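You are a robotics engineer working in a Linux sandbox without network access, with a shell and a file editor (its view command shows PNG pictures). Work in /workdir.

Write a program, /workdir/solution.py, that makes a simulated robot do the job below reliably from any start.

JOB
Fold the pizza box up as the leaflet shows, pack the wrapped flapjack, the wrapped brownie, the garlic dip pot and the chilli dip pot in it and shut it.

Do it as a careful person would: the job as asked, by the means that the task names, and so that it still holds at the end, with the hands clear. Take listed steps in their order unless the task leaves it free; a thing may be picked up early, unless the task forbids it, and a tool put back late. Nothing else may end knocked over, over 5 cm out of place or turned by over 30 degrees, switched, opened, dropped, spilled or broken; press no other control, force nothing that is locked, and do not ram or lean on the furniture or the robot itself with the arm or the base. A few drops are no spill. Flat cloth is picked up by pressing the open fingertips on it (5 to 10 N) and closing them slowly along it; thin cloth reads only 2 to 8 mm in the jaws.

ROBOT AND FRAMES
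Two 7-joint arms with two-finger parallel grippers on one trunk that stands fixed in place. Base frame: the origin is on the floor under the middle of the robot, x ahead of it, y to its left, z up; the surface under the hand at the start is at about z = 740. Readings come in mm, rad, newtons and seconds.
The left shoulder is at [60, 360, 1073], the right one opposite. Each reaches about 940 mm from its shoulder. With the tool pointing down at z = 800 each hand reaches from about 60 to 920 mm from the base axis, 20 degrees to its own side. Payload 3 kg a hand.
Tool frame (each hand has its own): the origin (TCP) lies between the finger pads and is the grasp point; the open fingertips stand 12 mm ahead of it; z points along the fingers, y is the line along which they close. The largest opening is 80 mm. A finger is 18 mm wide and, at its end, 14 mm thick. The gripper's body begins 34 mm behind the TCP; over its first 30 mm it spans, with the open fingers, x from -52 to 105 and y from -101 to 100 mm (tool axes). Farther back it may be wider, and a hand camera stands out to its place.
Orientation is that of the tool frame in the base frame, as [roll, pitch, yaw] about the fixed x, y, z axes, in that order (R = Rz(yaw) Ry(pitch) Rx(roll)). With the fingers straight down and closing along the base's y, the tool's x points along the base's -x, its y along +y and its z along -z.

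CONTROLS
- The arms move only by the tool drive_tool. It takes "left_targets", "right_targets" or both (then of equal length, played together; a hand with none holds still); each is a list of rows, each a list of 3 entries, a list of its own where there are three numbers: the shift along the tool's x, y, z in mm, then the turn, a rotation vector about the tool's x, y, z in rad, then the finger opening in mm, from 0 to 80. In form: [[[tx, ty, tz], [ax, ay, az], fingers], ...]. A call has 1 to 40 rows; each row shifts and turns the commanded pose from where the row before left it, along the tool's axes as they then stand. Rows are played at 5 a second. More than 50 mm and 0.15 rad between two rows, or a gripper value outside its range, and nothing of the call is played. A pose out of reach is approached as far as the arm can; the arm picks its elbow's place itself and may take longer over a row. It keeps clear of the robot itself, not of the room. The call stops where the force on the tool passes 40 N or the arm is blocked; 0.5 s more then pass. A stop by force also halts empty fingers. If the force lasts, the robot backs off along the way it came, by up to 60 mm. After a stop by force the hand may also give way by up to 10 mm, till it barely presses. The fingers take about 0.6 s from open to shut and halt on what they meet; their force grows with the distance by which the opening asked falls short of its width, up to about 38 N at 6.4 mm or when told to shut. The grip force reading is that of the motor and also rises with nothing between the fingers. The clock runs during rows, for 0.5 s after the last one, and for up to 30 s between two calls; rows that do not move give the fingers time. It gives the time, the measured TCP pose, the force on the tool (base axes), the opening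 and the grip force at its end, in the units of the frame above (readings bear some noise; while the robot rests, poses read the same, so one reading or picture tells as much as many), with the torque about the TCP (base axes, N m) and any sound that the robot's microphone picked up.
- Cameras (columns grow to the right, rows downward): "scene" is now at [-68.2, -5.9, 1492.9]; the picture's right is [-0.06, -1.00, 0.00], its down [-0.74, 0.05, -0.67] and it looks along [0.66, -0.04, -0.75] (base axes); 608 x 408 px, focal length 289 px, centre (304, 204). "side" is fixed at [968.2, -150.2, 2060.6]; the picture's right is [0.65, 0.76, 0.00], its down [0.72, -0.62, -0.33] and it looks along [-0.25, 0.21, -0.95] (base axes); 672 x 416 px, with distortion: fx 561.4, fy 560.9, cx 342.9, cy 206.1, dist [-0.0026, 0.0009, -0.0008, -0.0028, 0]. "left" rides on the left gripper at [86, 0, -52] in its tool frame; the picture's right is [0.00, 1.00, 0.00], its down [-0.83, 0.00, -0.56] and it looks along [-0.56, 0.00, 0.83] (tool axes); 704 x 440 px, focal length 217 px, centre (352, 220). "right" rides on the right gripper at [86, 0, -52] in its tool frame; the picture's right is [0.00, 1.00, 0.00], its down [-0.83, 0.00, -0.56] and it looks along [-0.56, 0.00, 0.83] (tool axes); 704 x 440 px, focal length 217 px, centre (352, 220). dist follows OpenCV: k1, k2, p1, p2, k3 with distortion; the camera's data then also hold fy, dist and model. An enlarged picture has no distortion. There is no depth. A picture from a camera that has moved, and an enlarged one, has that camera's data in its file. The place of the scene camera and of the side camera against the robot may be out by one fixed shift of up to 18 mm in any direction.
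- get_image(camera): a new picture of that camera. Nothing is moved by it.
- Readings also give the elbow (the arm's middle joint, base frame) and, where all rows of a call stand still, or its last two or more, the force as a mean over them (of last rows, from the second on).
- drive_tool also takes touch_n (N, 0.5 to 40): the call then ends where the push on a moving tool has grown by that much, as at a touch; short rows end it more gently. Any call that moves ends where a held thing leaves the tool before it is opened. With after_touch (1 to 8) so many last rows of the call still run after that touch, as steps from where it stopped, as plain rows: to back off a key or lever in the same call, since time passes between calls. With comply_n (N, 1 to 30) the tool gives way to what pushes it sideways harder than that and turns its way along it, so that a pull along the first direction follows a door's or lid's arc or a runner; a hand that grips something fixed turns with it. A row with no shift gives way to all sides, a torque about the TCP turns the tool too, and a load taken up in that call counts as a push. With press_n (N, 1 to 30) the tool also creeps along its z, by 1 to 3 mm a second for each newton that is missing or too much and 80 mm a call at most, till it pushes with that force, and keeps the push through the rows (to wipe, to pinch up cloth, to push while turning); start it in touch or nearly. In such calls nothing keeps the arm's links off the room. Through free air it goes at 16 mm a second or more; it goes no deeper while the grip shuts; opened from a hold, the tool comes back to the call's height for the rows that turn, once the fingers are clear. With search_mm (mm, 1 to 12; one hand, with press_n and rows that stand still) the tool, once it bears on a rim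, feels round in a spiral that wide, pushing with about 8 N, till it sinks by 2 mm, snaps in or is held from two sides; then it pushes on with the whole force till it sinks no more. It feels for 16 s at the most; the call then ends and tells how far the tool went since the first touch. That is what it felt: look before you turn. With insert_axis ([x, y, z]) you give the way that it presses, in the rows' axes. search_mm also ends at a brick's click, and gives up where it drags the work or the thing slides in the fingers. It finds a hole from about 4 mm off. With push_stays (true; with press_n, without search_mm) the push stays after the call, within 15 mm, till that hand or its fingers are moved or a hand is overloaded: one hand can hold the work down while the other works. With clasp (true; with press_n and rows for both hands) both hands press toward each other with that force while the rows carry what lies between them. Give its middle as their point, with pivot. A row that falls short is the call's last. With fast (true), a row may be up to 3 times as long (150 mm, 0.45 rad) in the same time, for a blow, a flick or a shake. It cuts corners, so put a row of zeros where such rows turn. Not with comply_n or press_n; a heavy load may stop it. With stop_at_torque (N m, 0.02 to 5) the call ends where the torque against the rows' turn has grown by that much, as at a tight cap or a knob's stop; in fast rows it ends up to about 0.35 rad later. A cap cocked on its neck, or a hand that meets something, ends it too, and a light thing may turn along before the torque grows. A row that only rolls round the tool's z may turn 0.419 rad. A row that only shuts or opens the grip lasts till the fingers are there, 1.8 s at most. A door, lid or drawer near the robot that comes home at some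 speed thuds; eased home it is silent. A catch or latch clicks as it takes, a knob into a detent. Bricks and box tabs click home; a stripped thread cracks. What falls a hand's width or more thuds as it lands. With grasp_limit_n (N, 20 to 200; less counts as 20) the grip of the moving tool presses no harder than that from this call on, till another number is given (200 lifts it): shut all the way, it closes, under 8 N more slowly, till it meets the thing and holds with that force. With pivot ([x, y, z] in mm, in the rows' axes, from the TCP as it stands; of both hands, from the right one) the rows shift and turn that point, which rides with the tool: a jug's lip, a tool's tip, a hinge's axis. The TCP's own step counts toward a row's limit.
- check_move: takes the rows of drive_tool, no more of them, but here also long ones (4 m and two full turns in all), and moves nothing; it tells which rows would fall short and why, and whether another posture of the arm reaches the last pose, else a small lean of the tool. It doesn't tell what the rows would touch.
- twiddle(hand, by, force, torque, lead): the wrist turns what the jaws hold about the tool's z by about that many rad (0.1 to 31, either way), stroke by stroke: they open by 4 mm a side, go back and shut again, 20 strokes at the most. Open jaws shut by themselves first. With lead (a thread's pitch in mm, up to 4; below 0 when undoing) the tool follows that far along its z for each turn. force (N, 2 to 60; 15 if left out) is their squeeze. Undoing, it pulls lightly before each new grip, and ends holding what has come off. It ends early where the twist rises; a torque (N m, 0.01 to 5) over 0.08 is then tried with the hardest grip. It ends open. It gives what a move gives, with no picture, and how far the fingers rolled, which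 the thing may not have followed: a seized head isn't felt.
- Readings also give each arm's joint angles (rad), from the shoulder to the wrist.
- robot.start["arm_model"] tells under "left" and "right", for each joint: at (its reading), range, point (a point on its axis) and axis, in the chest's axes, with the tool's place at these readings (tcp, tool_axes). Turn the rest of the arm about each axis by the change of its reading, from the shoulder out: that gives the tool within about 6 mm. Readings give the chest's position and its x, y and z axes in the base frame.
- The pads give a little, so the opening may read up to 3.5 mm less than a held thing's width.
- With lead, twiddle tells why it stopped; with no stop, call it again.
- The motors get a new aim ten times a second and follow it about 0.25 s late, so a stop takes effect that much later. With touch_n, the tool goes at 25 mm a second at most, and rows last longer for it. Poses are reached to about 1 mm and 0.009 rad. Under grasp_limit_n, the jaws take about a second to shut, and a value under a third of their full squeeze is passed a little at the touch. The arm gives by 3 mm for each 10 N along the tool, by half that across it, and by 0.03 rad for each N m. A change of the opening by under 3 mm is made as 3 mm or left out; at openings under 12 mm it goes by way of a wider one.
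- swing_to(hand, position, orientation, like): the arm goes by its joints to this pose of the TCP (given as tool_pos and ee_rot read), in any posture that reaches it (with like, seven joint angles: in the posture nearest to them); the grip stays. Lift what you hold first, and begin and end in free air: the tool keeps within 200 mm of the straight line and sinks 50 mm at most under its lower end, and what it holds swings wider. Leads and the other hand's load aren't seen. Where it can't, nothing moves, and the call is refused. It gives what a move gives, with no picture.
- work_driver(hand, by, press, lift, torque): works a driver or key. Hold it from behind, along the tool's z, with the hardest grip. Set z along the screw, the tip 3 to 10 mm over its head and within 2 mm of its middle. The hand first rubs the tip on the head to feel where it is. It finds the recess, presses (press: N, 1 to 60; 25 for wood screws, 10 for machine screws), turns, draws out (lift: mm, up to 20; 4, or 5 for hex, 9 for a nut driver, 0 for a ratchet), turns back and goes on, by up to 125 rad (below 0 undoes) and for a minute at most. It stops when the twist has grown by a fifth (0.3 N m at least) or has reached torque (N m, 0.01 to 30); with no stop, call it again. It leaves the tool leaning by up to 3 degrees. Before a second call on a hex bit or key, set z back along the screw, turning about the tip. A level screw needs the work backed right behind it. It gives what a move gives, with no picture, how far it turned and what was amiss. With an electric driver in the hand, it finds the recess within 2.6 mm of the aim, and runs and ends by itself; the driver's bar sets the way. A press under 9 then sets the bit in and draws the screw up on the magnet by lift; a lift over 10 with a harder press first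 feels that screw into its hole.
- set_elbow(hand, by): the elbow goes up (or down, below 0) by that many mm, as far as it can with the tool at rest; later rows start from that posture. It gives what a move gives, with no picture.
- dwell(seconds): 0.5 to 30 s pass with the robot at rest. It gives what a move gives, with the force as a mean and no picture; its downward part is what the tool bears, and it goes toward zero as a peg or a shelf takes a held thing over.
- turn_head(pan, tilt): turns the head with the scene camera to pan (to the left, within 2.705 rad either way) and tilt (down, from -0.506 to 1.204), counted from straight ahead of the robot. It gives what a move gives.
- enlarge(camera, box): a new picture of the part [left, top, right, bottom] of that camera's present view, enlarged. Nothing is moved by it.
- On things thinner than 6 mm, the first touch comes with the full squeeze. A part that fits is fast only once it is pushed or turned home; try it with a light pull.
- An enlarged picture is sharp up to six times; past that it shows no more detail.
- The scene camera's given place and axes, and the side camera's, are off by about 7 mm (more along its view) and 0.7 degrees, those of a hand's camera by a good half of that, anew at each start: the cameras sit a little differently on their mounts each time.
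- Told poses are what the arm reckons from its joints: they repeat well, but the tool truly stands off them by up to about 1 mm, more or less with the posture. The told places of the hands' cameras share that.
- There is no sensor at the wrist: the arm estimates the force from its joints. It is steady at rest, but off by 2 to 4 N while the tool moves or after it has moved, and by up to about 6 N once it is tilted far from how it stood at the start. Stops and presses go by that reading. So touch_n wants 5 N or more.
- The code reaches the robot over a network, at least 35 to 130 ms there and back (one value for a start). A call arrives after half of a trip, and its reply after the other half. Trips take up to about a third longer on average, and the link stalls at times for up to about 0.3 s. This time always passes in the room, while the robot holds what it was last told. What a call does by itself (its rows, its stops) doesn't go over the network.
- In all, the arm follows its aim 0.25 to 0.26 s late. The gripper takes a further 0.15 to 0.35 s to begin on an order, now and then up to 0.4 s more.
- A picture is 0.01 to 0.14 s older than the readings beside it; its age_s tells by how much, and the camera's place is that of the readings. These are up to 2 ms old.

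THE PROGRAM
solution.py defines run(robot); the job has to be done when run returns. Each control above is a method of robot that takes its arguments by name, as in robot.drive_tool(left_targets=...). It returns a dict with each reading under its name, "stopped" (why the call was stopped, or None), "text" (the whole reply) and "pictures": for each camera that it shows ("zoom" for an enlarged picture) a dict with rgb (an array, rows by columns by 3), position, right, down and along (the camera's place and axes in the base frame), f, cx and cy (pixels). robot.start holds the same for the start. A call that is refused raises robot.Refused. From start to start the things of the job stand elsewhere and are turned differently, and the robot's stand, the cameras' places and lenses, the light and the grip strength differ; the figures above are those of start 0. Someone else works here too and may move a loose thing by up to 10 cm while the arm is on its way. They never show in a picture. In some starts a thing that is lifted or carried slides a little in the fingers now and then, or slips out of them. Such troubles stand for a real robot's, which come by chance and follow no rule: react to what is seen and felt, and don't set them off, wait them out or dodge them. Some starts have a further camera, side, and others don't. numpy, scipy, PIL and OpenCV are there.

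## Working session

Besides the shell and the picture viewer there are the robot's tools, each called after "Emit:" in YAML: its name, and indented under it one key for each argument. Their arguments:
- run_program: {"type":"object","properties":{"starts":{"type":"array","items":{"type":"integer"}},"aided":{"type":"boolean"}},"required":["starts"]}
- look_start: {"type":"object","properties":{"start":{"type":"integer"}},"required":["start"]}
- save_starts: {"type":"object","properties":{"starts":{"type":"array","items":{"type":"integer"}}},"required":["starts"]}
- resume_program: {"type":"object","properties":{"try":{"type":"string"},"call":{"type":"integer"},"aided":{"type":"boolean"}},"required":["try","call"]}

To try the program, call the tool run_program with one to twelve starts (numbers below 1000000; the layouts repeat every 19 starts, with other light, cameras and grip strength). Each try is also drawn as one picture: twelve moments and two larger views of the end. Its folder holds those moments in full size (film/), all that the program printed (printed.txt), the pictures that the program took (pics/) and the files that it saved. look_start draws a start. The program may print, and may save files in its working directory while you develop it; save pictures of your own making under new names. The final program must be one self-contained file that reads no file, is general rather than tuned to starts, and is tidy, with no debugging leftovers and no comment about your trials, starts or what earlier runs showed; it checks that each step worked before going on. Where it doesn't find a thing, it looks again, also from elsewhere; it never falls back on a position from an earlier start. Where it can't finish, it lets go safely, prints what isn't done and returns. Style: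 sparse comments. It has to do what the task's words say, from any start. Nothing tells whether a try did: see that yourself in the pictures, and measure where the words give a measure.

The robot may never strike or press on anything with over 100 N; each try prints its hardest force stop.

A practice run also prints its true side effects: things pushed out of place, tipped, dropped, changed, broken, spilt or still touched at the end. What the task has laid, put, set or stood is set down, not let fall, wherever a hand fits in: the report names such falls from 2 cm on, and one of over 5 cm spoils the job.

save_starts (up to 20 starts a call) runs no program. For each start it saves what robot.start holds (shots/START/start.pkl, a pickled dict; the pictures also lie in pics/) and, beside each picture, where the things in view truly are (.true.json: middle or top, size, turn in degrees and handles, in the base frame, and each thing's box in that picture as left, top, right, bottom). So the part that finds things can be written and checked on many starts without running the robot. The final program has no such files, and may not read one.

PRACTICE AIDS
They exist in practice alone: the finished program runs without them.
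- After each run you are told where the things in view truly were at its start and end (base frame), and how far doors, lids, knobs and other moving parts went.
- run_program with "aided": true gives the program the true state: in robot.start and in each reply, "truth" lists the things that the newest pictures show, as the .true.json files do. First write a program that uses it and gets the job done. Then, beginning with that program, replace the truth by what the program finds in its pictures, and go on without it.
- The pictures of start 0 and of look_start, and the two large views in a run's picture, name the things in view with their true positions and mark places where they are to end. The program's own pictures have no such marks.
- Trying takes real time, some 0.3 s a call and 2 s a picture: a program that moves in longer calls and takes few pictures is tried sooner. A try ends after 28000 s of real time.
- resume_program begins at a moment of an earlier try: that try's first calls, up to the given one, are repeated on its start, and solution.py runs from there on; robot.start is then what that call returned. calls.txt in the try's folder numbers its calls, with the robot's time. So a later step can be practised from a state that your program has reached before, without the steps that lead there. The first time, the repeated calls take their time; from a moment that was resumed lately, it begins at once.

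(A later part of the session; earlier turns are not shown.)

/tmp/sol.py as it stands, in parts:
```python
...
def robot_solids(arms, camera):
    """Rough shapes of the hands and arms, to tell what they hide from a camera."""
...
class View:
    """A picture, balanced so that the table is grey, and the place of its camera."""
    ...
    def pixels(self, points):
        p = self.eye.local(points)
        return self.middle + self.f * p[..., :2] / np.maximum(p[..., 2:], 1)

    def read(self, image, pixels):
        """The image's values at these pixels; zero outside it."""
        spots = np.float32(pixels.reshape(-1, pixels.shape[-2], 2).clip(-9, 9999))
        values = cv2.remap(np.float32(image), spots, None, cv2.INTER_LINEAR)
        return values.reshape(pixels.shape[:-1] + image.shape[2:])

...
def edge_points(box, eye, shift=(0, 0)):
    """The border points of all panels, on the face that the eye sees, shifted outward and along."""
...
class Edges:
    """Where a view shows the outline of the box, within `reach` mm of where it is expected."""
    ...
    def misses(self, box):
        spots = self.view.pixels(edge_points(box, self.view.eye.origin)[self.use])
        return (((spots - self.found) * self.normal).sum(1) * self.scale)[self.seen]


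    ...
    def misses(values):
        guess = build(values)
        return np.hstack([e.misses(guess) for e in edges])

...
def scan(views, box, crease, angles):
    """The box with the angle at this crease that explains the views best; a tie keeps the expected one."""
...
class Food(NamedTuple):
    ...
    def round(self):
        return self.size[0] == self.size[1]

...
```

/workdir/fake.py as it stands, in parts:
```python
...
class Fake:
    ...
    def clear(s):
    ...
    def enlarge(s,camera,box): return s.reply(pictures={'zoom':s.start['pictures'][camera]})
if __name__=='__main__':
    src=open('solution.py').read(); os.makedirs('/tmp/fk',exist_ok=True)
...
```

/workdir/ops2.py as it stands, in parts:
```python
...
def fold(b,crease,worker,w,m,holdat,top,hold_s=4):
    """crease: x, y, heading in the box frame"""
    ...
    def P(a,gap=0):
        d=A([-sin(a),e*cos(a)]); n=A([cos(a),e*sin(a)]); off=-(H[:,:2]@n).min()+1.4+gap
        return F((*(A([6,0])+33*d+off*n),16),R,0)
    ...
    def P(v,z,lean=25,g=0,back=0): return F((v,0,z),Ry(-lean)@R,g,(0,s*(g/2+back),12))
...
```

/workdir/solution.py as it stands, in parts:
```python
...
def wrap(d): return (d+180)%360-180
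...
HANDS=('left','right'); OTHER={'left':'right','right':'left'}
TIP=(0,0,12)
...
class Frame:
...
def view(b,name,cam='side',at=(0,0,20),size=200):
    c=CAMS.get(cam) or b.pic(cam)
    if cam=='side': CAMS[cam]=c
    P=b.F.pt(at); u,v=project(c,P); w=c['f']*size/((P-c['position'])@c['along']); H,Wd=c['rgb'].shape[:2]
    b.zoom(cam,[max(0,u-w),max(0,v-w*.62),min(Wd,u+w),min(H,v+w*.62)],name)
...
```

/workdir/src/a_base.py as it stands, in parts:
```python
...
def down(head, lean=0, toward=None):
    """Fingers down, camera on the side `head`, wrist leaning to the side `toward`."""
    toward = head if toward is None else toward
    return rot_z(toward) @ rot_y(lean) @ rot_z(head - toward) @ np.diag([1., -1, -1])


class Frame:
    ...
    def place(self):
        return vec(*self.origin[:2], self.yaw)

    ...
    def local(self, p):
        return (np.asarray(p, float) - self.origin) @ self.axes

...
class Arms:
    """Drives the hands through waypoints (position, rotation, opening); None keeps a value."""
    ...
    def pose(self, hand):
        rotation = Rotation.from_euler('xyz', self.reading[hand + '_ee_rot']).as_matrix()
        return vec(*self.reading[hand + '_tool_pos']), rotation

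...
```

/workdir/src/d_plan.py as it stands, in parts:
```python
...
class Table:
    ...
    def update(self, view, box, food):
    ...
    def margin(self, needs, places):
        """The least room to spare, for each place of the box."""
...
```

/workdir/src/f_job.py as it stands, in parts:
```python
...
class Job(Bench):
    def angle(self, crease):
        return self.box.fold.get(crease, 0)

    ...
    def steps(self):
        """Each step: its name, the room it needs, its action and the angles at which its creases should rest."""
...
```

```bash
cd /workdir && cat > over.py <<'E'


# ---------------- development overlay ----------------
import sys, pickle, base64, zlib, traceback, time
np.set_printoptions(precision=1, suppress=True, linewidth=250)
_LOG = open('log.txt', 'w')
_print = print
def log(*a):
    _LOG.write(' '.join(str(x) for x in a) + '\n'); _LOG.flush()
def print(*a):
    log('PRINT', *a); _print(*[str(x)[:110] for x in a])
SH = {'left side': 'Ls', 'right side': 'Rs', 'left front ear': 'Lfe', 'right front ear': 'Rfe', 'left back ear': 'Lbe', 'right back ear': 'Rbe', 'front wall': 'Fw', 'wall top': 'Top', 'inner wall': 'In', 'back wall': 'Bw', 'lid': 'Lid', 'left lid wing': 'Lw', 'right lid wing': 'Rw', 'lid flap': 'Fl'}
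KEY = {('side', -1): 'Ls', ('side', 1): 'Rs', ('front ear', -1): 'Lfe', ('front ear', 1): 'Rfe', ('back ear', -1): 'Lbe', ('back ear', 1): 'Rbe', 'front': 'Fw', 'top': 'Top', 'inner': 'In', 'back': 'Bw', 'lid': 'Lid', ('wing', -1): 'Lw', ('wing', 1): 'Rw', 'flap': 'Fl'}
class Spy:
    def __init__(s, robot):
        s.r, s.start, s.Refused, s.n, s.job, s.true, s.last, s.t = robot, robot.start, robot.Refused, 0, None, {}, {}, 0
        s.note(robot.start); s.changes()
    def note(s, r):
        s.t = r.get('t', s.t)
        for t in r.get('truth') or []:
            k = SH.get(t['name'][10:])
            if k: s.true[k] = t['now']
            elif t['name'] == 'pizza box': s.true['box'] = vec(*t['centre'], t['yaw'], t['tilt'])
            elif t['name'] in FOOD or t['name'] == 'green board': s.true[t['name']] = vec(*t['centre'], t['yaw'], t.get('tilt', 0))
    def changes(s):
        o = []
        for k, v in s.true.items():
            if np.abs(v - s.last.get(k, 0)).max() > 1.5:
                s.last[k] = v; o.append(f"{k.replace('wrapped ', '').replace(' dip pot', '')}={v if np.isscalar(v) else v.astype(int)}")
        return ' '.join(o)
    def where(s):
        f, o = sys._getframe(2), []
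        while f:
            if f.f_globals is globals() and f.f_code.co_name not in ('go', 'run', 'carry_out', 'w', '<listcomp>', '<dictcomp>', '_run'): o.append(f'{f.f_code.co_name}:{f.f_lineno}')
            f = f.f_back
        return '<'.join(o[:2])
    def __getattr__(s, name):
        def call(**kw):
            s.n += 1
            try: r = getattr(s.r, name)(**kw)
            except s.Refused as e:
                log(f'[{s.n}] REFUSED', name, s.where(), e); raise
            s.note(r)
            if name in ('drive_tool', 'dwell', 'swing_to'):
                B, o = s.job.box, []
                for h in HANDS:
                    F = vec(*r.get(h + '_mean force', r[h + '_ft_force'])) @ B.axes
                    if h + '_targets' in kw or kw.get('hand') == h:
                        R = Rotation.from_euler('xyz', r[h + '_ee_rot']).as_matrix()
                        o.append(f"{h[0]}{B.local(r[h + '_tool_pos'] + R @ TIP).round().astype(int)}F{F.round().astype(int)}o{r[h + '_opening']:.0f}")
                    elif norm(F) > 7: o.append(f'({h[0]}F{F.round().astype(int)})')
                if name == 'swing_to': o.append(str(np.round(r[kw['hand'] + '_joint angles'], 1)))
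                extra = [l for l in r['text'].split('\n') if l and not l.startswith(('t:', 'left_', 'right_', 'chest', 'head', 'left joints', 'right joints', 'stops so far'))]
                log(f"[{s.n} {s.t:.0f}] {s.where()}", *o, ('STOP ' + r['stopped'][:100]) if r['stopped'] else '', extra or '', s.changes())
            return r
        return call
def _err(j):
    t = j.robot.true.get('box')
    return '' if t is None else f'err {np.r_[(j.box.origin - t[:3])[:2], wrap(j.box.yaw - t[3])]}'
def _wrap(cls, name, after):
    f = getattr(cls, name)
    def w(j, *a, **k):
        try: r = f(j, *a, **k)
        except Exception as e:
            log(f'  ## {name} raised {type(e).__name__} {e}'); raise
        after(j, r, *a); return r
    setattr(cls, name, w)
AG = []
_agreement = agreement
def agreement(views, box):
    AG.append(round(float(_agreement(views, box)), 2)); return AG[-1]
def _ag():
    o = list(AG); AG.clear(); return o
_wrap(Bench, 'calibrate', lambda j, r: log('  == calibrate', j.box.place, _err(j), _ag(), j.errors))
_wrap(Bench, 'survey', lambda j, r, *c: log(f'  == survey @{j.robot.n}', j.box.place, _err(j), _ag(), *[f"{KEY[k]} {j.angle(k):.0f}/{j.robot.true.get(KEY[k])}" for k in c], j.robot.changes()))
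_wrap(Bench, 'glance', lambda j, r, *c: log(f'  == glance @{j.robot.n}', j.box.place, _err(j), _ag(), j.robot.changes()))
def _food(j, r, name, *a):
    t = j.robot.true.get(name)
    log(f'  == food @{j.robot.n}', name, None if r is None else np.r_[r.origin, r.yaw], '' if t is None or r is None else f'err {np.r_[(r.origin - t[:3])[:2], wrap(r.yaw - t[3], 180)]}', SC)
    SC.clear()
SC = []
_match = match_food
def match_food(*a):
    r = _match(*a); SC.append(round(float(r[1]), 2)); return r
_wrap(Bench, 'find_food', _food); _wrap(Bench, 'see_food', _food)
_wrap(Table, 'better_place', lambda t, r, needs, box: r is not None and log('  == move to', r, 'margin', t.margin(needs, box.place[None]), '->', t.margin(needs, r[None]), 'edge', t.edge))
_carry = Job.carry_out
def _dump(j):
    d = {k: v for k, v in j.__dict__.items() if k not in ('robot', 'arms', 'scene', 'box', 'table', 'food')}
    return dict(d=d, box=(j.box.place, j.box.fold), food={k: (v.origin, v.axes) for k, v in j.food.items()}, table=dict(j.table.__dict__))
def carry_out(j, name, *a):
    if name in SKIP: return True
    log(f'#### {name} @{j.robot.n} t={j.robot.t}')
    STATES[name] = (j.robot.n, _dump(j)); open('states.pkl', 'wb').write(zlib.compress(pickle.dumps(STATES)))
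    if name == UNTIL: raise SystemExit
    return _carry(j, name, *a)
Job.carry_out = carry_out
STATES, SKIP = {}, []
_init = Job.__init__
def __init__(j, robot):
    _init(j, robot); robot.job = j
    if RESUME:
        name, n, st = pickle.loads(zlib.decompress(base64.b64decode(RESUME)))
        robot.n = n; j.__dict__.update(st['d']); j.box = Box(*st['box']); j.table.__dict__.update(st['table'])
        j.food = {k: Frame(*v) for k, v in st['food'].items()}
        names = [s[0] for s in j.steps()]; SKIP.extend(names[:names.index(name)])
        j.start = lambda: setattr(j, 'scene', j.view('scene'))
Job.__init__ = __init__
_run = run
def run(robot):
    t0 = time.process_time(); spy = Spy(robot)
    try: _run(spy)
    except SystemExit: pass
    except Exception: log(traceback.format_exc()); _print('EXC', traceback.format_exc()[-300:])
    log('END', spy.t, 'cpu', round(time.process_time() - t0), {k: v for k, v in spy.true.items()})
E
cat > build <<'E'
#!/usr/bin/env python3
"""./build            final
   ./build dev [until=STEP] [from=RUN:STEP]"""
import sys,glob,pickle,zlib,base64
s=''.join(open(f).read() for f in sorted(glob.glob('/workdir/src/[a-f]_*.py')))
if 'dev' in sys.argv:
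    o=dict(a.split('=',1) for a in sys.argv[1:] if '=' in a); R=None
    if 'from' in o:
        run,step=o['from'].split(':'); d=glob.glob(f'/workdir/runs/{run}*')[0]
        S=pickle.loads(zlib.decompress(open(d+'/states.pkl','rb').read())); k=[k for k in S if k.startswith(step)][0]
        R=base64.b64encode(zlib.compress(pickle.dumps((k,*S[k])))).decode(); print('resume',d[14:],'call',S[k][0],k)
    s+=open('/workdir/over.py').read()+f"UNTIL={o.get('until')!r}\nRESUME={R!r}\n"
    if 'extra' in o: s+=open(o['extra']).read()
compile(s,'solution.py','exec'); open('/workdir/solution.py','w').write(s)
E
cat > S <<'E'
#!/bin/bash
# ./S RUN [grep-pattern]  : summary lines of a run's log
for d in runs/$1*; do echo "--- $d"; grep -E "${2:-^####|==|##|STOP|PRINT|REFUSED|END|Trace|heard|reach}" $d/log.txt | sed -E 's/ +/ /g; s/\[ /[/g; s/ \]/]/g' | cut -c1-${W:-170}; done
E
cat > R <<'E'
#!/bin/bash
# ./R RUN from-pattern to-pattern : the full log between two patterns
sed -n "/$2/,/${3:-END}/p" runs/$1*/log.txt | sed -E 's/ +/ /g; s/\[ /[/g; s/ \]/]/g' | cut -c1-${W:-200}
E
chmod +x build S R; ./build dev; wc -l solution.py
```

```text
1297 solution.py
```

Emit:
run_program:
  starts: [1]
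  aided: true

```text
start 1: the program ran to its end; ended at 194 s after 130 calls; force stops 0; side effects: none; picture: runs/052_start1/film.png
truly, at the start (base frame, mm): pizza box middle [602.0, 187.0, 741.0], turned 29.0 degrees; wrapped flapjack middle [574.0, -168.0, 761.0], turned 142.0 degrees; pizza box inside top [601.0, 189.0, 743.0], turned 29.0 degrees; wrapped brownie middle [526.0, -228.0, 763.0], turned 142.0 degrees; garlic dip pot middle [657.0, -131.0, 765.0], turned 142.0 degrees; chilli dip pot middle [591.0, -79.0, 765.0], turned 142.0 degrees; pizza box back wall middle [545.0, 289.0, 741.0], turned to 0.0 degrees (shut 90.0, open 0.0); pizza box right side middle [699.0, 242.0, 741.0], turned to 0.0 degrees (shut 90.0, open 0.0); pizza box right back ear middle [642.0, 342.0, 741.0], turned to 0.0 degrees (shut 90.0, open 0.0); pizza box left side middle [505.0, 133.0, 741.0], turned to 0.0 degrees (shut 90.0, open 0.0); pizza box front wall middle [659.0, 86.0, 741.0], turned to -0.0 degrees (shut 90.0, open 0.0); pizza box left back ear middle [449.0, 233.0, 741.0], turned to 0.0 degrees (shut 90.0, open 0.0); pizza box right front ear middle [757.0, 139.0, 741.0], turned to 0.0 degrees (shut 90.0, open 0.0); pizza box wall top middle [671.0, 66.0, 741.0], turned to 0.0 degrees (shut 90.0, open 0.0); pizza box lid middle [491.0, 385.0, 741.0], turned to 0.0 degrees (shut 90.0, open 0.0); pizza box right lid wing middle [578.0, 438.0, 741.0], turned to 0.0 degrees (shut 90.0, open 0.0)
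truly, at the end (base frame, mm): pizza box middle [541.0, 228.0, 742.0], turned -5.0 degrees; wrapped flapjack middle [574.0, -168.0, 761.0], turned 142.0 degrees; pizza box inside top [541.0, 229.0, 743.0], turned -5.0 degrees; wrapped brownie middle [526.0, -228.0, 763.0], turned 142.0 degrees; garlic dip pot middle [657.0, -131.0, 765.0], turned 142.0 degrees; chilli dip pot middle [591.0, -79.0, 765.0], turned 142.0 degrees; pizza box left back ear middle [478.0, 327.0, 763.0], turned to 90.2 degrees (shut 90.0, open 0.0); pizza box right back ear middle [619.0, 316.0, 762.0], turned to 87.8 degrees (shut 90.0, open 0.0); pizza box back wall middle [551.0, 344.0, 742.0], turned to -0.0 degrees (shut 90.0, open 0.0); pizza box left side middle [448.0, 236.0, 761.0], turned to 83.6 degrees (shut 90.0, open 0.0); pizza box inner wall middle [528.0, 67.0, 742.0], turned to 0.0 degrees (shut 90.0, open 0.0); pizza box right side middle [634.0, 220.0, 761.0], turned to 86.0 degrees (shut 90.0, open 0.0); pizza box wall top middle [530.0, 89.0, 742.0], turned to 0.0 degrees (shut 90.0, open 0.0); pizza box right front ear middle [638.0, 106.0, 760.0], turned to -36.3 degrees (shut 90.0, open 0.0); pizza box front wall middle [531.0, 112.0, 742.0], turned to 0.0 degrees (shut 90.0, open 0.0); pizza box left front ear middle [426.0, 123.0, 759.0], turned to -31.0 degrees (shut 90.0, open 0.0)
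truly, parts that move: pizza box back wall turns from 90 (shut) to 0 (open) degrees: 0 at the start, 0 to 0 on the way, -0 at the end; pizza box right side turns from 90 (shut) to 0 (open) degrees: 0 at the start, 0 to 158 on the way, 86 at the end; pizza box right back ear turns from 90 (shut) to 0 (open) degrees: 0 at the start, -70.7 to 153.6 on the way, 87.8 at the end; pizza box left side turns from 90 (shut) to 0 (open) degrees: 0 at the start, 0 to 156.3 on the way, 83.6 at the end; pizza box front wall turns from 90 (shut) to 0 (open) degrees: -0 at the start, -0 to 0.1 on the way, 0 at the end; pizza box left back ear turns from 90 (shut) to 0 (open) degrees: 0 at the start, -64.6 to 155.9 on the way, 90.2 at the end; pizza box right front ear turns from 90 (shut) to 0 (open) degrees: 0 at the start, -66.3 to 0 on the way, -36.3 at the end; pizza box wall top turns from 90 (shut) to 0 (open) degrees: 0 at the start, 0 to 0 on the way, 0 at the end
Cannot find the box.
Not done: back ears in, front ears in, front wall eased, front wall up, front wall rolled over, back wall up,
```

```bash
cd /workdir; ./R 052 calibrate
```

```text
[2 4] travel:189<calibrate:705 l[-70 130 250]F[2 0 0]o80 r[-70 -150 250]F[1 0 1]o80 green board=[575 -167 745 142 0]
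[5 10] travel:189<calibrate:705 l[49 130 250]F[0 2 -1]o80 r[50 -151 250]F[0 1 1]o80 
[8 14] travel:189<calibrate:705 l[-10 130 250]F[2 1 0]o80 r[-10 -150 250]F[0 0 0]o80 
 == calibrate [602.4 187.9 29.6] err [0.4 0.9 0.6] [1.0, 0.98, 0.96, 0.95, 1.0, 1.0] {'scene': array([-7.8, 11. , -4.7, 0.1, 0. , 0.5]), 'left': array([-3.1, -0.5, 5.4, -0.4, 0.1, 0.3]), 'right': arra
 == food @12 wrapped flapjack [576.5 -166.7 750. -45.] err [2.5 1.3 -7.] [0.89]
 == food @13 wrapped brownie [526.4 -225.8 750. -30.] err [0.4 2.2 8.] [0.85]
 == food @14 garlic dip pot [657.5 -130. 750. 0.] err [0.5 1. 38.] [0.9]
 == food @15 chilli dip pot [592.5 -77.5 750. 0.] err [1.5 1.5 38.] [0.96]
[16 18] travel:189<survey:727 l[41 138 250]F[1 1 -2]o80 r[-98 -106 250]F[1 0 1]o80 
 == survey @19 [602.3 188.1 29.5] err [0.3 1.1 0.5] [0.98] 
#### first side up @19 t=18.2
 == move to [550 250 90] margin [-101.9] -> [19.8] edge 248.0
[20 21] travel:189<approach:752 l[110 75 75]F[2 1 0]o0 r[-110 -45 75]F[0 1 1]o0 
 == glance @22 [602.5 187.9 29.6] err [0.5 0.9 0.6] [0.96] 
[23 23] travel:189<approach:754 l[110 75 8]F[2 1 1]o0 r[-110 -44 8]F[0 1 1]o0 
[24 25] press:206<slide:779 l[110 75 4]F[0 1 6]o0 r[-110 -45 4]F[-1 -1 6]o0 
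[25 26] press:212<slide:779 l[110 75 4]F[-1 3 10]o0 r[-110 -45 3]F[-2 -2 9]o0 
[26 34] slide:782<settle:770 l[-25 211 4]F[6 -3 7]o0 r[-30 -39 3]F[-3 -2 10]o0 box=[560 249 741 81 0]
[27 37] travel:189<survey:727 l[140 1 250]F[1 -1 0]o0 r[-141 0 251]F[0 1 1]o0 
 == survey @30 [559. 250. 81.4] err [0. 1. 0.4] [0.96] 
 == move to [550 250 90] margin [8.] -> [19.8] edge 248.0
[31 40] travel:189<approach:752 l[110 76 75]F[0 -3 0]o0 r[-110 -46 76]F[1 1 1]o0 
 == glance @33 [559.3 250.1 81.3] err [0.3 1.1 0.3] [0.96] 
[34 42] travel:189<approach:754 l[110 75 8]F[1 -1 1]o0 r[-110 -46 8]F[0 0 0]o0 
[35 44] press:206<slide:779 l[109 75 3]F[2 2 5]o0 r[-111 -46 4]F[-1 1 5]o0 
[36 45] press:212<slide:779 l[109 75 3]F[2 3 10]o0 r[-111 -46 4]F[-3 2 9]o0 
[37 53] slide:782<settle:770 l[95 98 3]F[1 -5 9]o0 r[-103 -55 4]F[1 -3 6]o0 box=[553 249 741 89 0]
[38 56] travel:189<survey:727 l[139 1 250]F[0 -1 -2]o0 r[-140 -1 250]F[2 0 0]o0 
 == survey @41 [551.6 249.8 89.] err [-0.4 0.8 0.] [0.96] 
[42 59] travel:189<approach:752 l[144 -113 75]F[0 -1 -1]o80 r[-25 -73 75]F[-1 0 0]o0 
 == glance @44 [552.4 250. 89.1] err [0.4 1. 0.1] [0.95] 
[45 61] travel:189<approach:754 l[144 -113 13]F[0 0 -1]o80 r[-25 -73 8]F[0 1 2]o0 
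[46 64] press:206<raise_side:845 r[-24 -74 6]F[-3 4 14]o0 
[47 65] press:212<raise_side:845 r[-24 -75 6]F[-4 6 19]o0 
[48 67] raise_side:848 l[132 -114 1]F[13 -1 7]o80 (rF[-4 5 18]) 
[49 68] raise_side:855 l[129 -114 1]F[17 -1 5]o80 (rF[-8 5 20]) box=[555 248 741 89 0]
[50 69] raise_side:855 l[128 -113 1]F[19 -1 5]o80 (rF[-10 5 20]) 
[51 72] raise_side:856 l[114 -112 18]F[1 0 0]o80 (rF[-7 2 18]) box=[555 245 741 90 0] Rs=4.0
[52 73] raise_side:857 l[138 -112 4]F[2 1 0]o80 (rF[-7 2 18]) 
[53 78] raise_side:862 l[68 -113 21]F[8 0 6]o80 (rF[-9 3 18]) Rs=137.0 Rbe=-4.2 Rfe=-4.2
[54 79] raise_side:864 l[67 -113 20]F[9 3 8]o80 (rF[-9 2 18]) Rs=141.1 Rbe=-13.8 Rfe=-13.9
[55 80] raise_side:864 l[66 -113 19]F[9 2 11]o80 (rF[-9 2 18]) Rs=143.4 Rbe=-19.9 Rfe=-19.9
[56 81] raise_side:864 l[65 -113 18]F[8 2 13]o80 (rF[-9 2 18]) Rs=145.9 Rbe=-26.8 Rfe=-26.8
[57 82] raise_side:864 l[65 -113 16]F[8 2 15]o80 (rF[-9 2 17]) Rs=148.7 Rbe=-35.5 Rfe=-35.6
[58 84] raise_side:864 l[63 -113 13]F[8 5 14]o80 (rF[-8 2 18]) Rs=155.9 Rbe=-61.0 Rfe=-61.1
[59 85] raise_side:864 l[63 -113 13]F[6 5 15]o80 (rF[-8 2 17]) Rs=158.0 Rbe=-69.9 Rfe=-66.3
[60 89] wait:136<raise_side:867 (lF[6 5 15]) (rF[-8 1 17]) 
[61 91] raise_side:868 l[130 -112 39]F[2 1 0]o80 (rF[-7 1 18]) Rs=93.6 Rbe=-38.7 Rfe=-36.3
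[62 94] travel:189<survey:727 l[140 3 250]F[0 -1 -1]o80 r[-140 -2 250]F[0 1 0]o0 
 == survey @65 [554. 245.3 90.4] err [-1. 0.3 0.4] [0.94] Rs 84/93.5 
#### second side up @65 t=93.5
[66 97] travel:189<approach:752 l[24 -72 76]F[2 -2 0]o0 r[-144 -113 75]F[0 1 0]o80 
 == glance @68 [554.5 245. 90.2] err [-0.5 -0. 0.2] [0.98] 
[69 100] travel:189<approach:754 l[25 -71 8]F[1 -1 1]o0 r[-145 -114 12]F[0 0 1]o80 
[70 102] press:206<raise_side:845 l[25 -72 6]F[0 7 20]o0 
[71 104] raise_side:848 (lF[3 4 19]) r[-130 -116 1]F[-12 -3 6]o79 
[72 105] raise_side:855 (lF[6 3 18]) r[-127 -117 1]F[-16 -2 9]o79 box=[557 248 741 91 0]
[73 106] raise_side:855 (lF[7 2 18]) r[-126 -118 1]F[-18 -2 9]o79 
[74 109] raise_side:856 (lF[11 2 18]) r[-121 -115 14]F[-14 -2 -1]o80 box=[557 253 741 90 0] Ls=18.8
[75 110] raise_side:857 (lF[7 2 18]) r[-139 -113 4]F[2 -1 1]o80 box=[557 251 741 89 0] Ls=3.3
[76 115] raise_side:862 (lF[8 0 16]) r[-68 -114 20]F[-7 3 8]o80 box=[557 253 741 89 0] Ls=135.7 Lbe=-2.2 Lfe=-2.2
[77 116] raise_side:864 (lF[9 0 17]) r[-67 -114 19]F[-8 4 10]o80 Ls=138.6 Lbe=-8.4 Lfe=-8.4
[78 117] raise_side:864 (lF[9 0 16]) r[-66 -114 18]F[-9 3 11]o80 Ls=141.4 Lbe=-14.7 Lfe=-14.7
[79 118] raise_side:864 (lF[9 0 16]) r[-65 -114 17]F[-9 4 14]o80 Ls=143.7 Lbe=-20.7 Lfe=-20.7
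[80 119] raise_side:864 (lF[9 0 16]) r[-65 -114 16]F[-10 5 15]o80 Ls=146.2 Lbe=-27.5 Lfe=-27.6
[81 121] raise_side:864 (lF[9 -1 16]) r[-64 -114 15]F[-11 5 17]o80 Ls=148.5 Lbe=-35.0 Lfe=-35.1
[82 125] wait:136<raise_side:867 (lF[9 0 16]) (rF[-7 3 13]) Ls=156.3 Lbe=-64.6 Lfe=-64.6
[83 127] raise_side:868 (lF[7 0 17]) r[-131 -113 38]F[1 1 2]o80 Ls=91.1 Lbe=-31.0 Lfe=-31.0
[84 130] travel:189<survey:727 l[139 0 250]F[2 -2 0]o0 r[-140 0 249]F[1 -1 0]o80 
[85 132] untwist:196<survey:729 r[-140 1 250]F[0 1 1]o80 [0.6 0.5 0.2 1.6 -0.1 1.1 -0.7] 
 == survey @88 [555.8 252. 89.2] err [-0.2 0. 0.2] [0.84] Ls 91/91.1 
#### back ears in @88 t=131.5
 == move to [540 230 -5] margin [-200.2] -> [18.8] edge 248.0
[89 136] travel:189<approach:752 l[91 0 76]F[0 -2 -1]o36 r[-403 119 231]F[1 0 0]o80 
 == glance @90 [554.9 250.6 88.9] err [-1.1 -1.4 -0.1] [0.8] 
[91 138] travel:189<approach:754 l[92 0 15]F[1 -2 -1]o36 
[92 139] pinch:757<carry:789 l[92 0 16]F[1 -2 -1]o3 box=[557 251 742 89 0] Rs=89.7
[93 142] carry:791<settle:768 l[-28 -78 16]F[1 -1 4]o3 box=[541 227 742 -5 0]
[94 144] carry:793<settle:768 l[93 -1 16]F[1 0 2]o36 
[95 147] travel:189<survey:727 l[-13 139 250]F[1 1 0]o36 r[12 -139 250]F[1 2 0]o80 
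 == survey @98 [539.2 227.5 -5.] err [-1.8 0.5 0.] [0.88] 
[99 151] travel:189<approach:752 l[141 108 77]F[0 1 0]o0 r[0 -55 76]F[0 1 1]o0 
 == glance @101 [539.9 229.5 -4.8] err [-1.1 2.5 0.2] [0.86] 
[102 154] travel:189<approach:754 l[141 108 15]F[1 0 -1]o0 r[1 -55 8]F[-1 0 2]o0 
[103 156] press:206<fold_ears:884 r[1 -54 5]F[-1 -1 9]o0 
[104 157] press:212<fold_ears:884 r[1 -54 5]F[-2 -3 12]o0 
[105 160] fold_ears:888 l[64 72 16]F[0 0 -1]o0 (rF[-2 -2 12]) Rs=88.1 Rbe=153.6
[106 164] wait:136<fold_ears:889 (rF[-1 -2 12]) 
[107 165] fold_ears:890 l[67 109 16]F[-1 0 1]o0 (rF[-1 -3 13]) Rs=86.0 Rbe=88.3
[108 168] travel:189<fold_ears:887 l[-142 109 15]F[2 1 -1]o0 (rF[-2 -3 13]) 
[109 170] fold_ears:888 l[-64 73 16]F[2 1 -1]o0 (rF[-2 -2 12]) Ls=83.9 Lbe=155.9
[110 175] wait:136<fold_ears:889 (rF[-1 -2 12]) 
[111 176] fold_ears:890 l[-66 110 16]F[0 2 0]o0 (rF[-1 -3 13]) Lbe=90.7
[112 179] travel:189<survey:727 l[-12 140 249]F[0 1 0]o0 r[11 -140 250]F[0 1 1]o0 
[116 182] travel:189<survey:727 l[-12 139 250]F[0 1 0]o0 r[11 -139 250]F[0 0 1]o0 
[120 184] travel:189<survey:727 l[-17 199 249]F[0 0 0]o0 r[6 -79 250]F[-1 0 1]o0 
[124 188] travel:189<survey:727 l[-7 80 249]F[2 2 0]o0 r[17 -199 250]F[0 0 1]o0 
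 ## survey raised Lost the box
PRINT Cannot find the box.
[128 191] let_go:1117 l[-7 80 249]F[2 1 1]o14 r[17 -199 250]F[0 0 1]o14 
[129 193] let_go:1121 l[-7 79 299]F[0 0 0]o14 
[130 194] let_go:1121 r[17 -198 301]F[0 1 1]o14 
PRINT Not done: back ears in, front ears in, front wall eased, front wall up, front wall rolled over, back wall up, first wing in, second wing in, flap in, wrapped flapjack packed, wrapped brownie pac
END 194.0 cpu 10 {'box': array([541., 228., 742., -5., 0.]), 'wrapped flapjack': array([574., -168., 761., 142., 0.]), 'wrapped brownie': array([526., -228., 763., 142., 0.]), 'garlic dip pot': array(
```

```bash
cd /workdir && python3 - <<'E'
s=open('over.py').read()
s=s.replace("_carry = Job.carry_out","""VIEWS = {}
def _view(j, v, camera, *a):
    r = {k: x for k, x in j.arms.reading.items() if k.startswith(HANDS)}
    VIEWS[j.robot.n] = dict(camera=camera, reading=r, place=j.box.place, fold=j.box.fold, true=dict(j.robot.true), errors=dict(j.errors), white=v.white, where=j.robot.where(), food={k: f.place for k, f in j.food.items()})
    open('views.pkl', 'wb').write(pickle.dumps(VIEWS))
_wrap(Bench, 'view', _view)
_carry = Job.carry_out""")
open('over.py','w').write(s)
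E
cat > vv.py <<'E'
"""offline views of a run"""
import glob,json,pickle,zlib,sys,os
from PIL import Image
exec(''.join(open(f).read() for f in sorted(glob.glob('/workdir/src/[a-f]_*.py'))))
np.set_printoptions(precision=1,suppress=True,linewidth=200)
KEY = {('side', -1): 'Ls', ('side', 1): 'Rs', ('front ear', -1): 'Lfe', ('front ear', 1): 'Rfe', ('back ear', -1): 'Lbe', ('back ear', 1): 'Rbe', 'front': 'Fw', 'top': 'Top', 'inner': 'In', 'back': 'Bw', 'lid': 'Lid', ('wing', -1): 'Lw', ('wing', 1): 'Rw', 'flap': 'Fl'}
class Rob:
    def __init__(s,r): s.start=r
def picture(d,n):
    f=glob.glob(f'{d}/pics/{n:03d}_*.png')[0]; p={k:np.array(v) for k,v in json.load(open(f[:-3]+'json')).items()}; p['rgb']=np.array(Image.open(f).convert('RGB')); return p
_V={}
def meta(run):
    d=glob.glob(f'/workdir/runs/{run}*')[0]
    if d not in _V: _V[d]=pickle.load(open(d+'/views.pkl','rb'))
    return d,_V[d]
def load(run,n):
    d,V=meta(run); m=V[n]; c=m['camera']; arms=Arms(Rob(m['reading']))
    v=View(c,picture(d,n),arms.pose(c)[1] if c in HANDS else np.eye(3),m['errors'][c],m['white'],robot_solids(arms,c)); v.pic=picture(d,n)['rgb']; v.m=m
    v.believed=Box(m['place'],m['fold'])
    t=m['true']
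    if 'box' in t: v.true=Box((*t['box'][:2],t['box'][3]),{k:t.get(s,0) for k,s in KEY.items()})
    return v
def draw(v,box,k=2,reach=4,crop=True):
    im=cv2.resize(v.pic,None,fx=k,fy=k,interpolation=cv2.INTER_CUBIC); P=lambda p:tuple(np.int32((p+.5)*k))
    e=Edges(v,box,reach); spots=v.pixels(edge_points(box,v.eye.origin)); miss=np.full(len(e.seen),99.); miss[e.seen]=e.misses(box)
    for p in spots[~e.use]: cv2.circle(im,P(p.clip(-9,3000)),0,(0,0,255),-1)
    for p,m,s in zip(spots[e.use],miss,e.scale): cv2.circle(im,P(p),1,(0,255,0) if abs(m)<max(2,s) else (255,255,0) if m<99 else (255,0,0),-1)
    if crop:
        lo=np.clip(spots.min(0)-15,0,v.size[::-1])*k; hi=np.clip(spots.max(0)+15,0,v.size[::-1])*k; im=im[int(lo[1]):int(hi[1]),int(lo[0]):int(hi[0])]
    return im
def show(ims,cols=2):
    h=max(i.shape[0] for i in ims); w=max(i.shape[1] for i in ims); M=np.zeros((h*((len(ims)+cols-1)//cols),w*min(cols,len(ims)),3),np.uint8)
    for k,i in enumerate(ims): M[k//cols*h:k//cols*h+i.shape[0],k%cols*w:k%cols*w+i.shape[1]]=i
    Image.fromarray(M).save('/workdir/v/a.png')
if __name__=='__main__':
    vs=[load(sys.argv[1],int(n)) for n in sys.argv[2].split(',')]
    show([draw(v,getattr(v,sys.argv[3] if len(sys.argv)>3 else 'true')) for v in vs])
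E
python3 - <<'E'
__name__='x'
exec(open('/workdir/vv.py').read())
d='runs/052_start1'; S=pickle.loads(zlib.decompress(open(d+'/states.pkl','rb').read())); st=S['back ears in'][1]['d']
box=Box((541,228,-5),{('side',1):86,('side',-1):83.6,('back ear',1):88,('back ear',-1):90,('front ear',1):-36,('front ear',-1):-31})
ims=[];vs=[]
for n,c in ((113,'left'),(114,'right')):
    p=picture(d,n); R=down(90 if c=='left' else 270)
    v=View(c,p,R,st['errors'][c],st['whites'][c],[]); v.pic=p['rgb']; ims.append(draw(v,box,3)); vs.append(v); print(agreement([v],box))
    ims.append(cv2.resize(np.uint8(np.dstack([v.card*255]*3)),None,fx=1.5,fy=1.5))
show(ims)
E
```

```text
0.7105263157894737
0.8847457627118644
```

View /workdir/v/a.png

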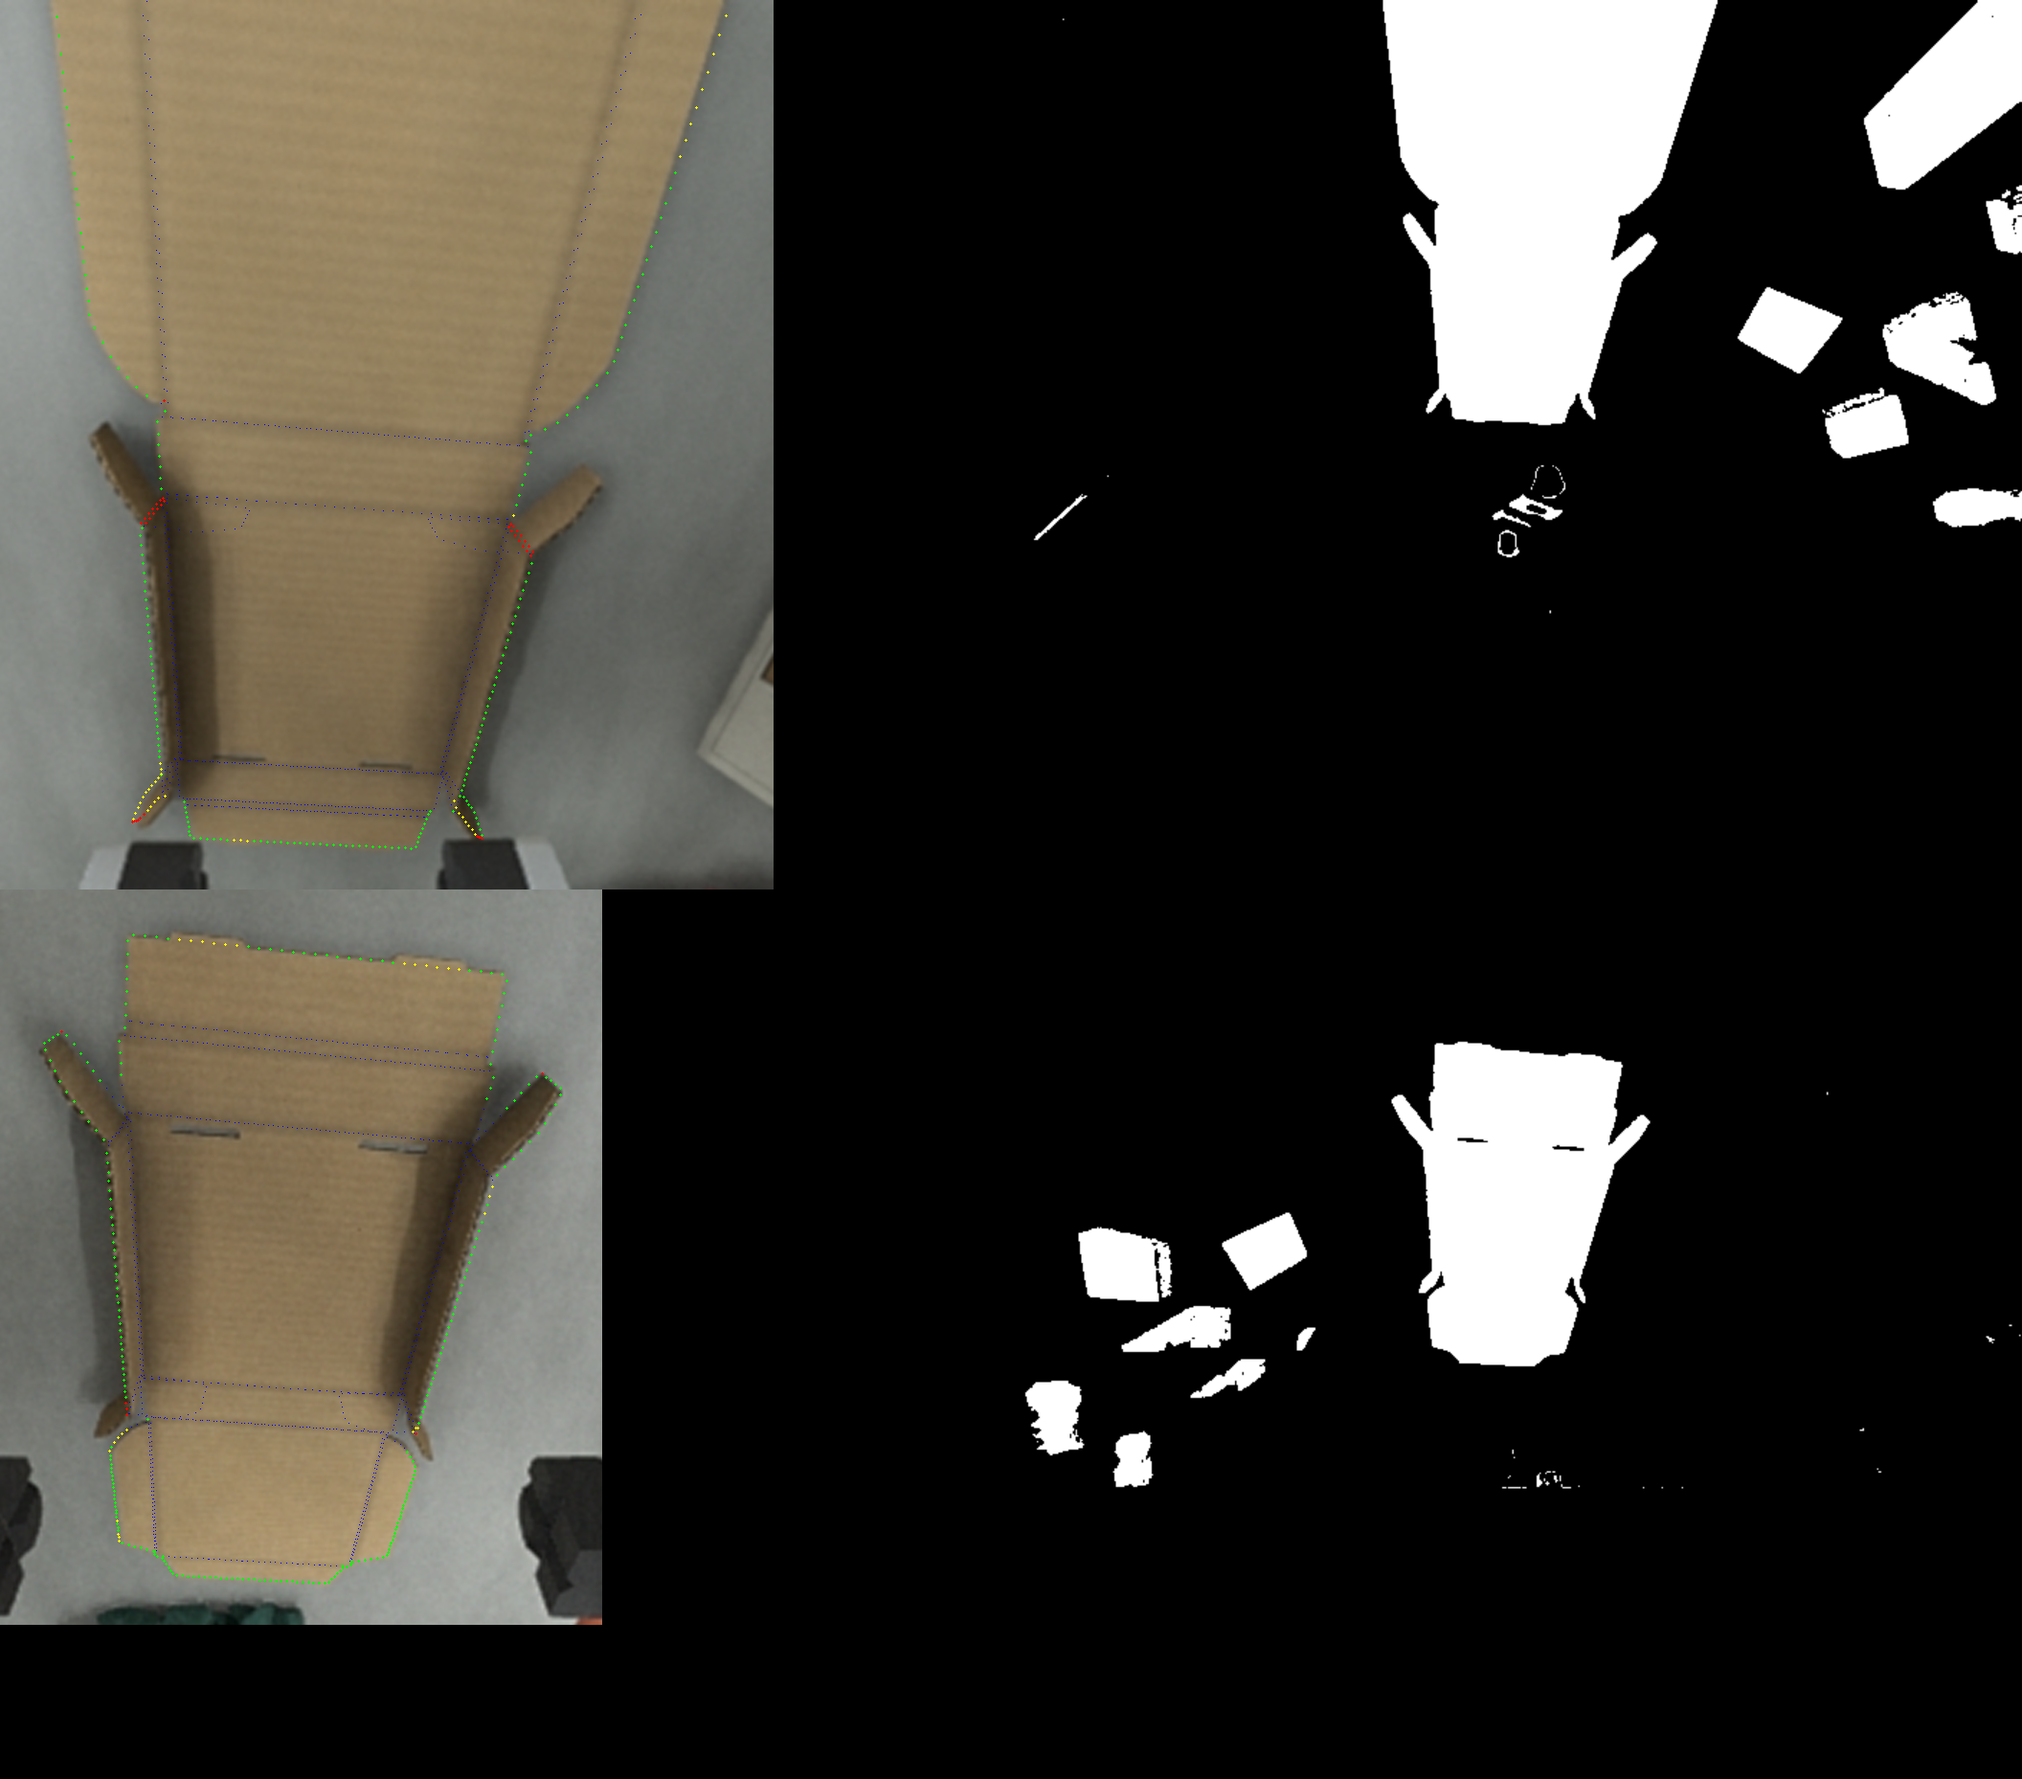

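```bash
cd /workdir && ls runs/052_start1/pics/*.png | xargs -n1 basename | tr '\n' ' '; grep -n -E "get_image|enlarge" runs/052_start1/calls.txt | awk '{printf "%s ", $1}' | sed -E 's/[0-9]+://g'
```

```text
000_left.png 000_right.png 000_scene.png 000_side.png 003_left.png 004_right.png 007_left.png 008_right.png 010_left.png 011_right.png 012_scene.png 013_zoom.png 014_zoom.png 015_zoom.png 016_zoom.png 018_left.png 019_right.png 020_scene.png 022_left.png 023_right.png 031_left.png 032_right.png 033_scene.png 035_left.png 036_right.png 044_left.png 045_right.png 046_scene.png 048_right.png 049_left.png 074_left.png 075_right.png 076_scene.png 078_left.png 079_right.png 101_left.png 102_right.png 103_scene.png 105_left.png 113_left.png 114_right.png 115_scene.png 117_right.png 118_left.png 133_left.png 134_right.png 135_scene.png 137_left.png 138_right.png 139_scene.png 141_left.png 142_right.png 143_scene.png 145_left.png 146_right.png 147_scene.png 3 4 6 7 9 10 11 12 13 14 15 17 18 19 21 22 28 29 30 32 33 39 40 41 43 44 63 64 65 67 68 86 87 88 90 96 97 98 100 101 113 114 115 117 118 119 121 122 123 125 126 127 
```

```bash
cd /workdir && python3 - <<'E'
s=open('vv.py').read()
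s=s.replace("""f=glob.glob(f'{d}/pics/{n:03d}_*.png')[0];""","""ns=[int(l.split()[0]) for l in open(d+'/calls.txt') if 'get_image' in l or 'enlarge' in l]
    fs=sorted((f for f in glob.glob(f'{d}/pics/*.png') if '/000_' not in f),key=lambda f:int(os.path.basename(f).split('_')[0]))
    f=fs[ns.index(n)-len(ns)];""")
s=s.replace("Image.fromarray(M).save('/workdir/v/a.png')","I=Image.fromarray(M); I.thumbnail((1500,1100)); I.save('/workdir/v/a.png')")
open('vv.py','w').write(s)
E
python3 - <<'E'
__name__='x'
exec(open('/workdir/vv.py').read())
d='runs/052_start1'; S=pickle.loads(zlib.decompress(open(d+'/states.pkl','rb').read())); st=S['back ears in'][1]['d']
box=Box((541,228,-5),{('side',1):86,('side',-1):83.6,('back ear',1):88,('back ear',-1):90,('front ear',1):-36,('front ear',-1):-31})
ims=[];vs=[]
for n,c in ((113,'left'),(114,'right')):
    p=picture(d,n); R=down(90 if c=='left' else 270)
    v=View(c,p,R,st['errors'][c],st['whites'][c],[]); v.pic=p['rgb']; ims.append(draw(v,box,2)); vs.append(v); print(agreement([v],box))
show(ims)
b=Box((539.9,229.5,-4.8),{('side',1):84,('side',-1):91,('back ear',1):90,('back ear',-1):90,('front ear',1):-28,('front ear',-1):-28})
print(agreement(vs,b)); b1,dt=fit(vs,b); print(b1.place,dt,agreement(vs,b1))
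cr=[('back ear',1),('back ear',-1)]
for c in cr: b1=scan(vs,b1,c,range(-60,131,4)); print(b1.fold[c])
b1,dt=fit(vs,b1,cr,reaches=(8,5,3,3)); print(b1.place,dt,agreement(vs,b1),b1.fold)
cr=list(b.fold); b1,dt=fit(vs,b,cr); print(b1.place,dt,agreement(vs,b1),b1.fold)
print(st['errors'])
E
```

```text
0.7992565055762082
0.7108843537414966
0.6043956043956044
[540.9 229.5  -4.7] 0.3318095368259718 0.6146788990825688
92
88
[540.9 229.5  -4.7] 0.33032025440401097 0.6135531135531136 {('side', 1): 84, ('side', -1): 91, ('back ear', 1): np.float64(93.32927165801192), ('back ear', -1): np.float64(87.25967454964216), ('front ear', 1): -28, ('front ear', -1): -28}
[541.1 228.9  -4.7] 0.34209741724154763 0.7882562277580071 {('side', 1): np.float64(83.26266648475972), ('side', -1): np.float64(80.63542780526257), ('back ear', 1): np.float64(91.31664246411728), ('back ear', -1): np.float64(91.03559823914786), ('front ear', 1): np.float64(-35.94271414018874), ('front ear', -1): np.float64(-31.241102658442113)}
{'scene': array([-7.8, 11. , -4.7,  0.1,  0. ,  0.5]), 'left': array([-3.1, -0.5,  5.4, -0.4,  0.1,  0.3]), 'right': array([-0.1,  1.7, -0.4, -0. , -0.1, -0.1])}
```

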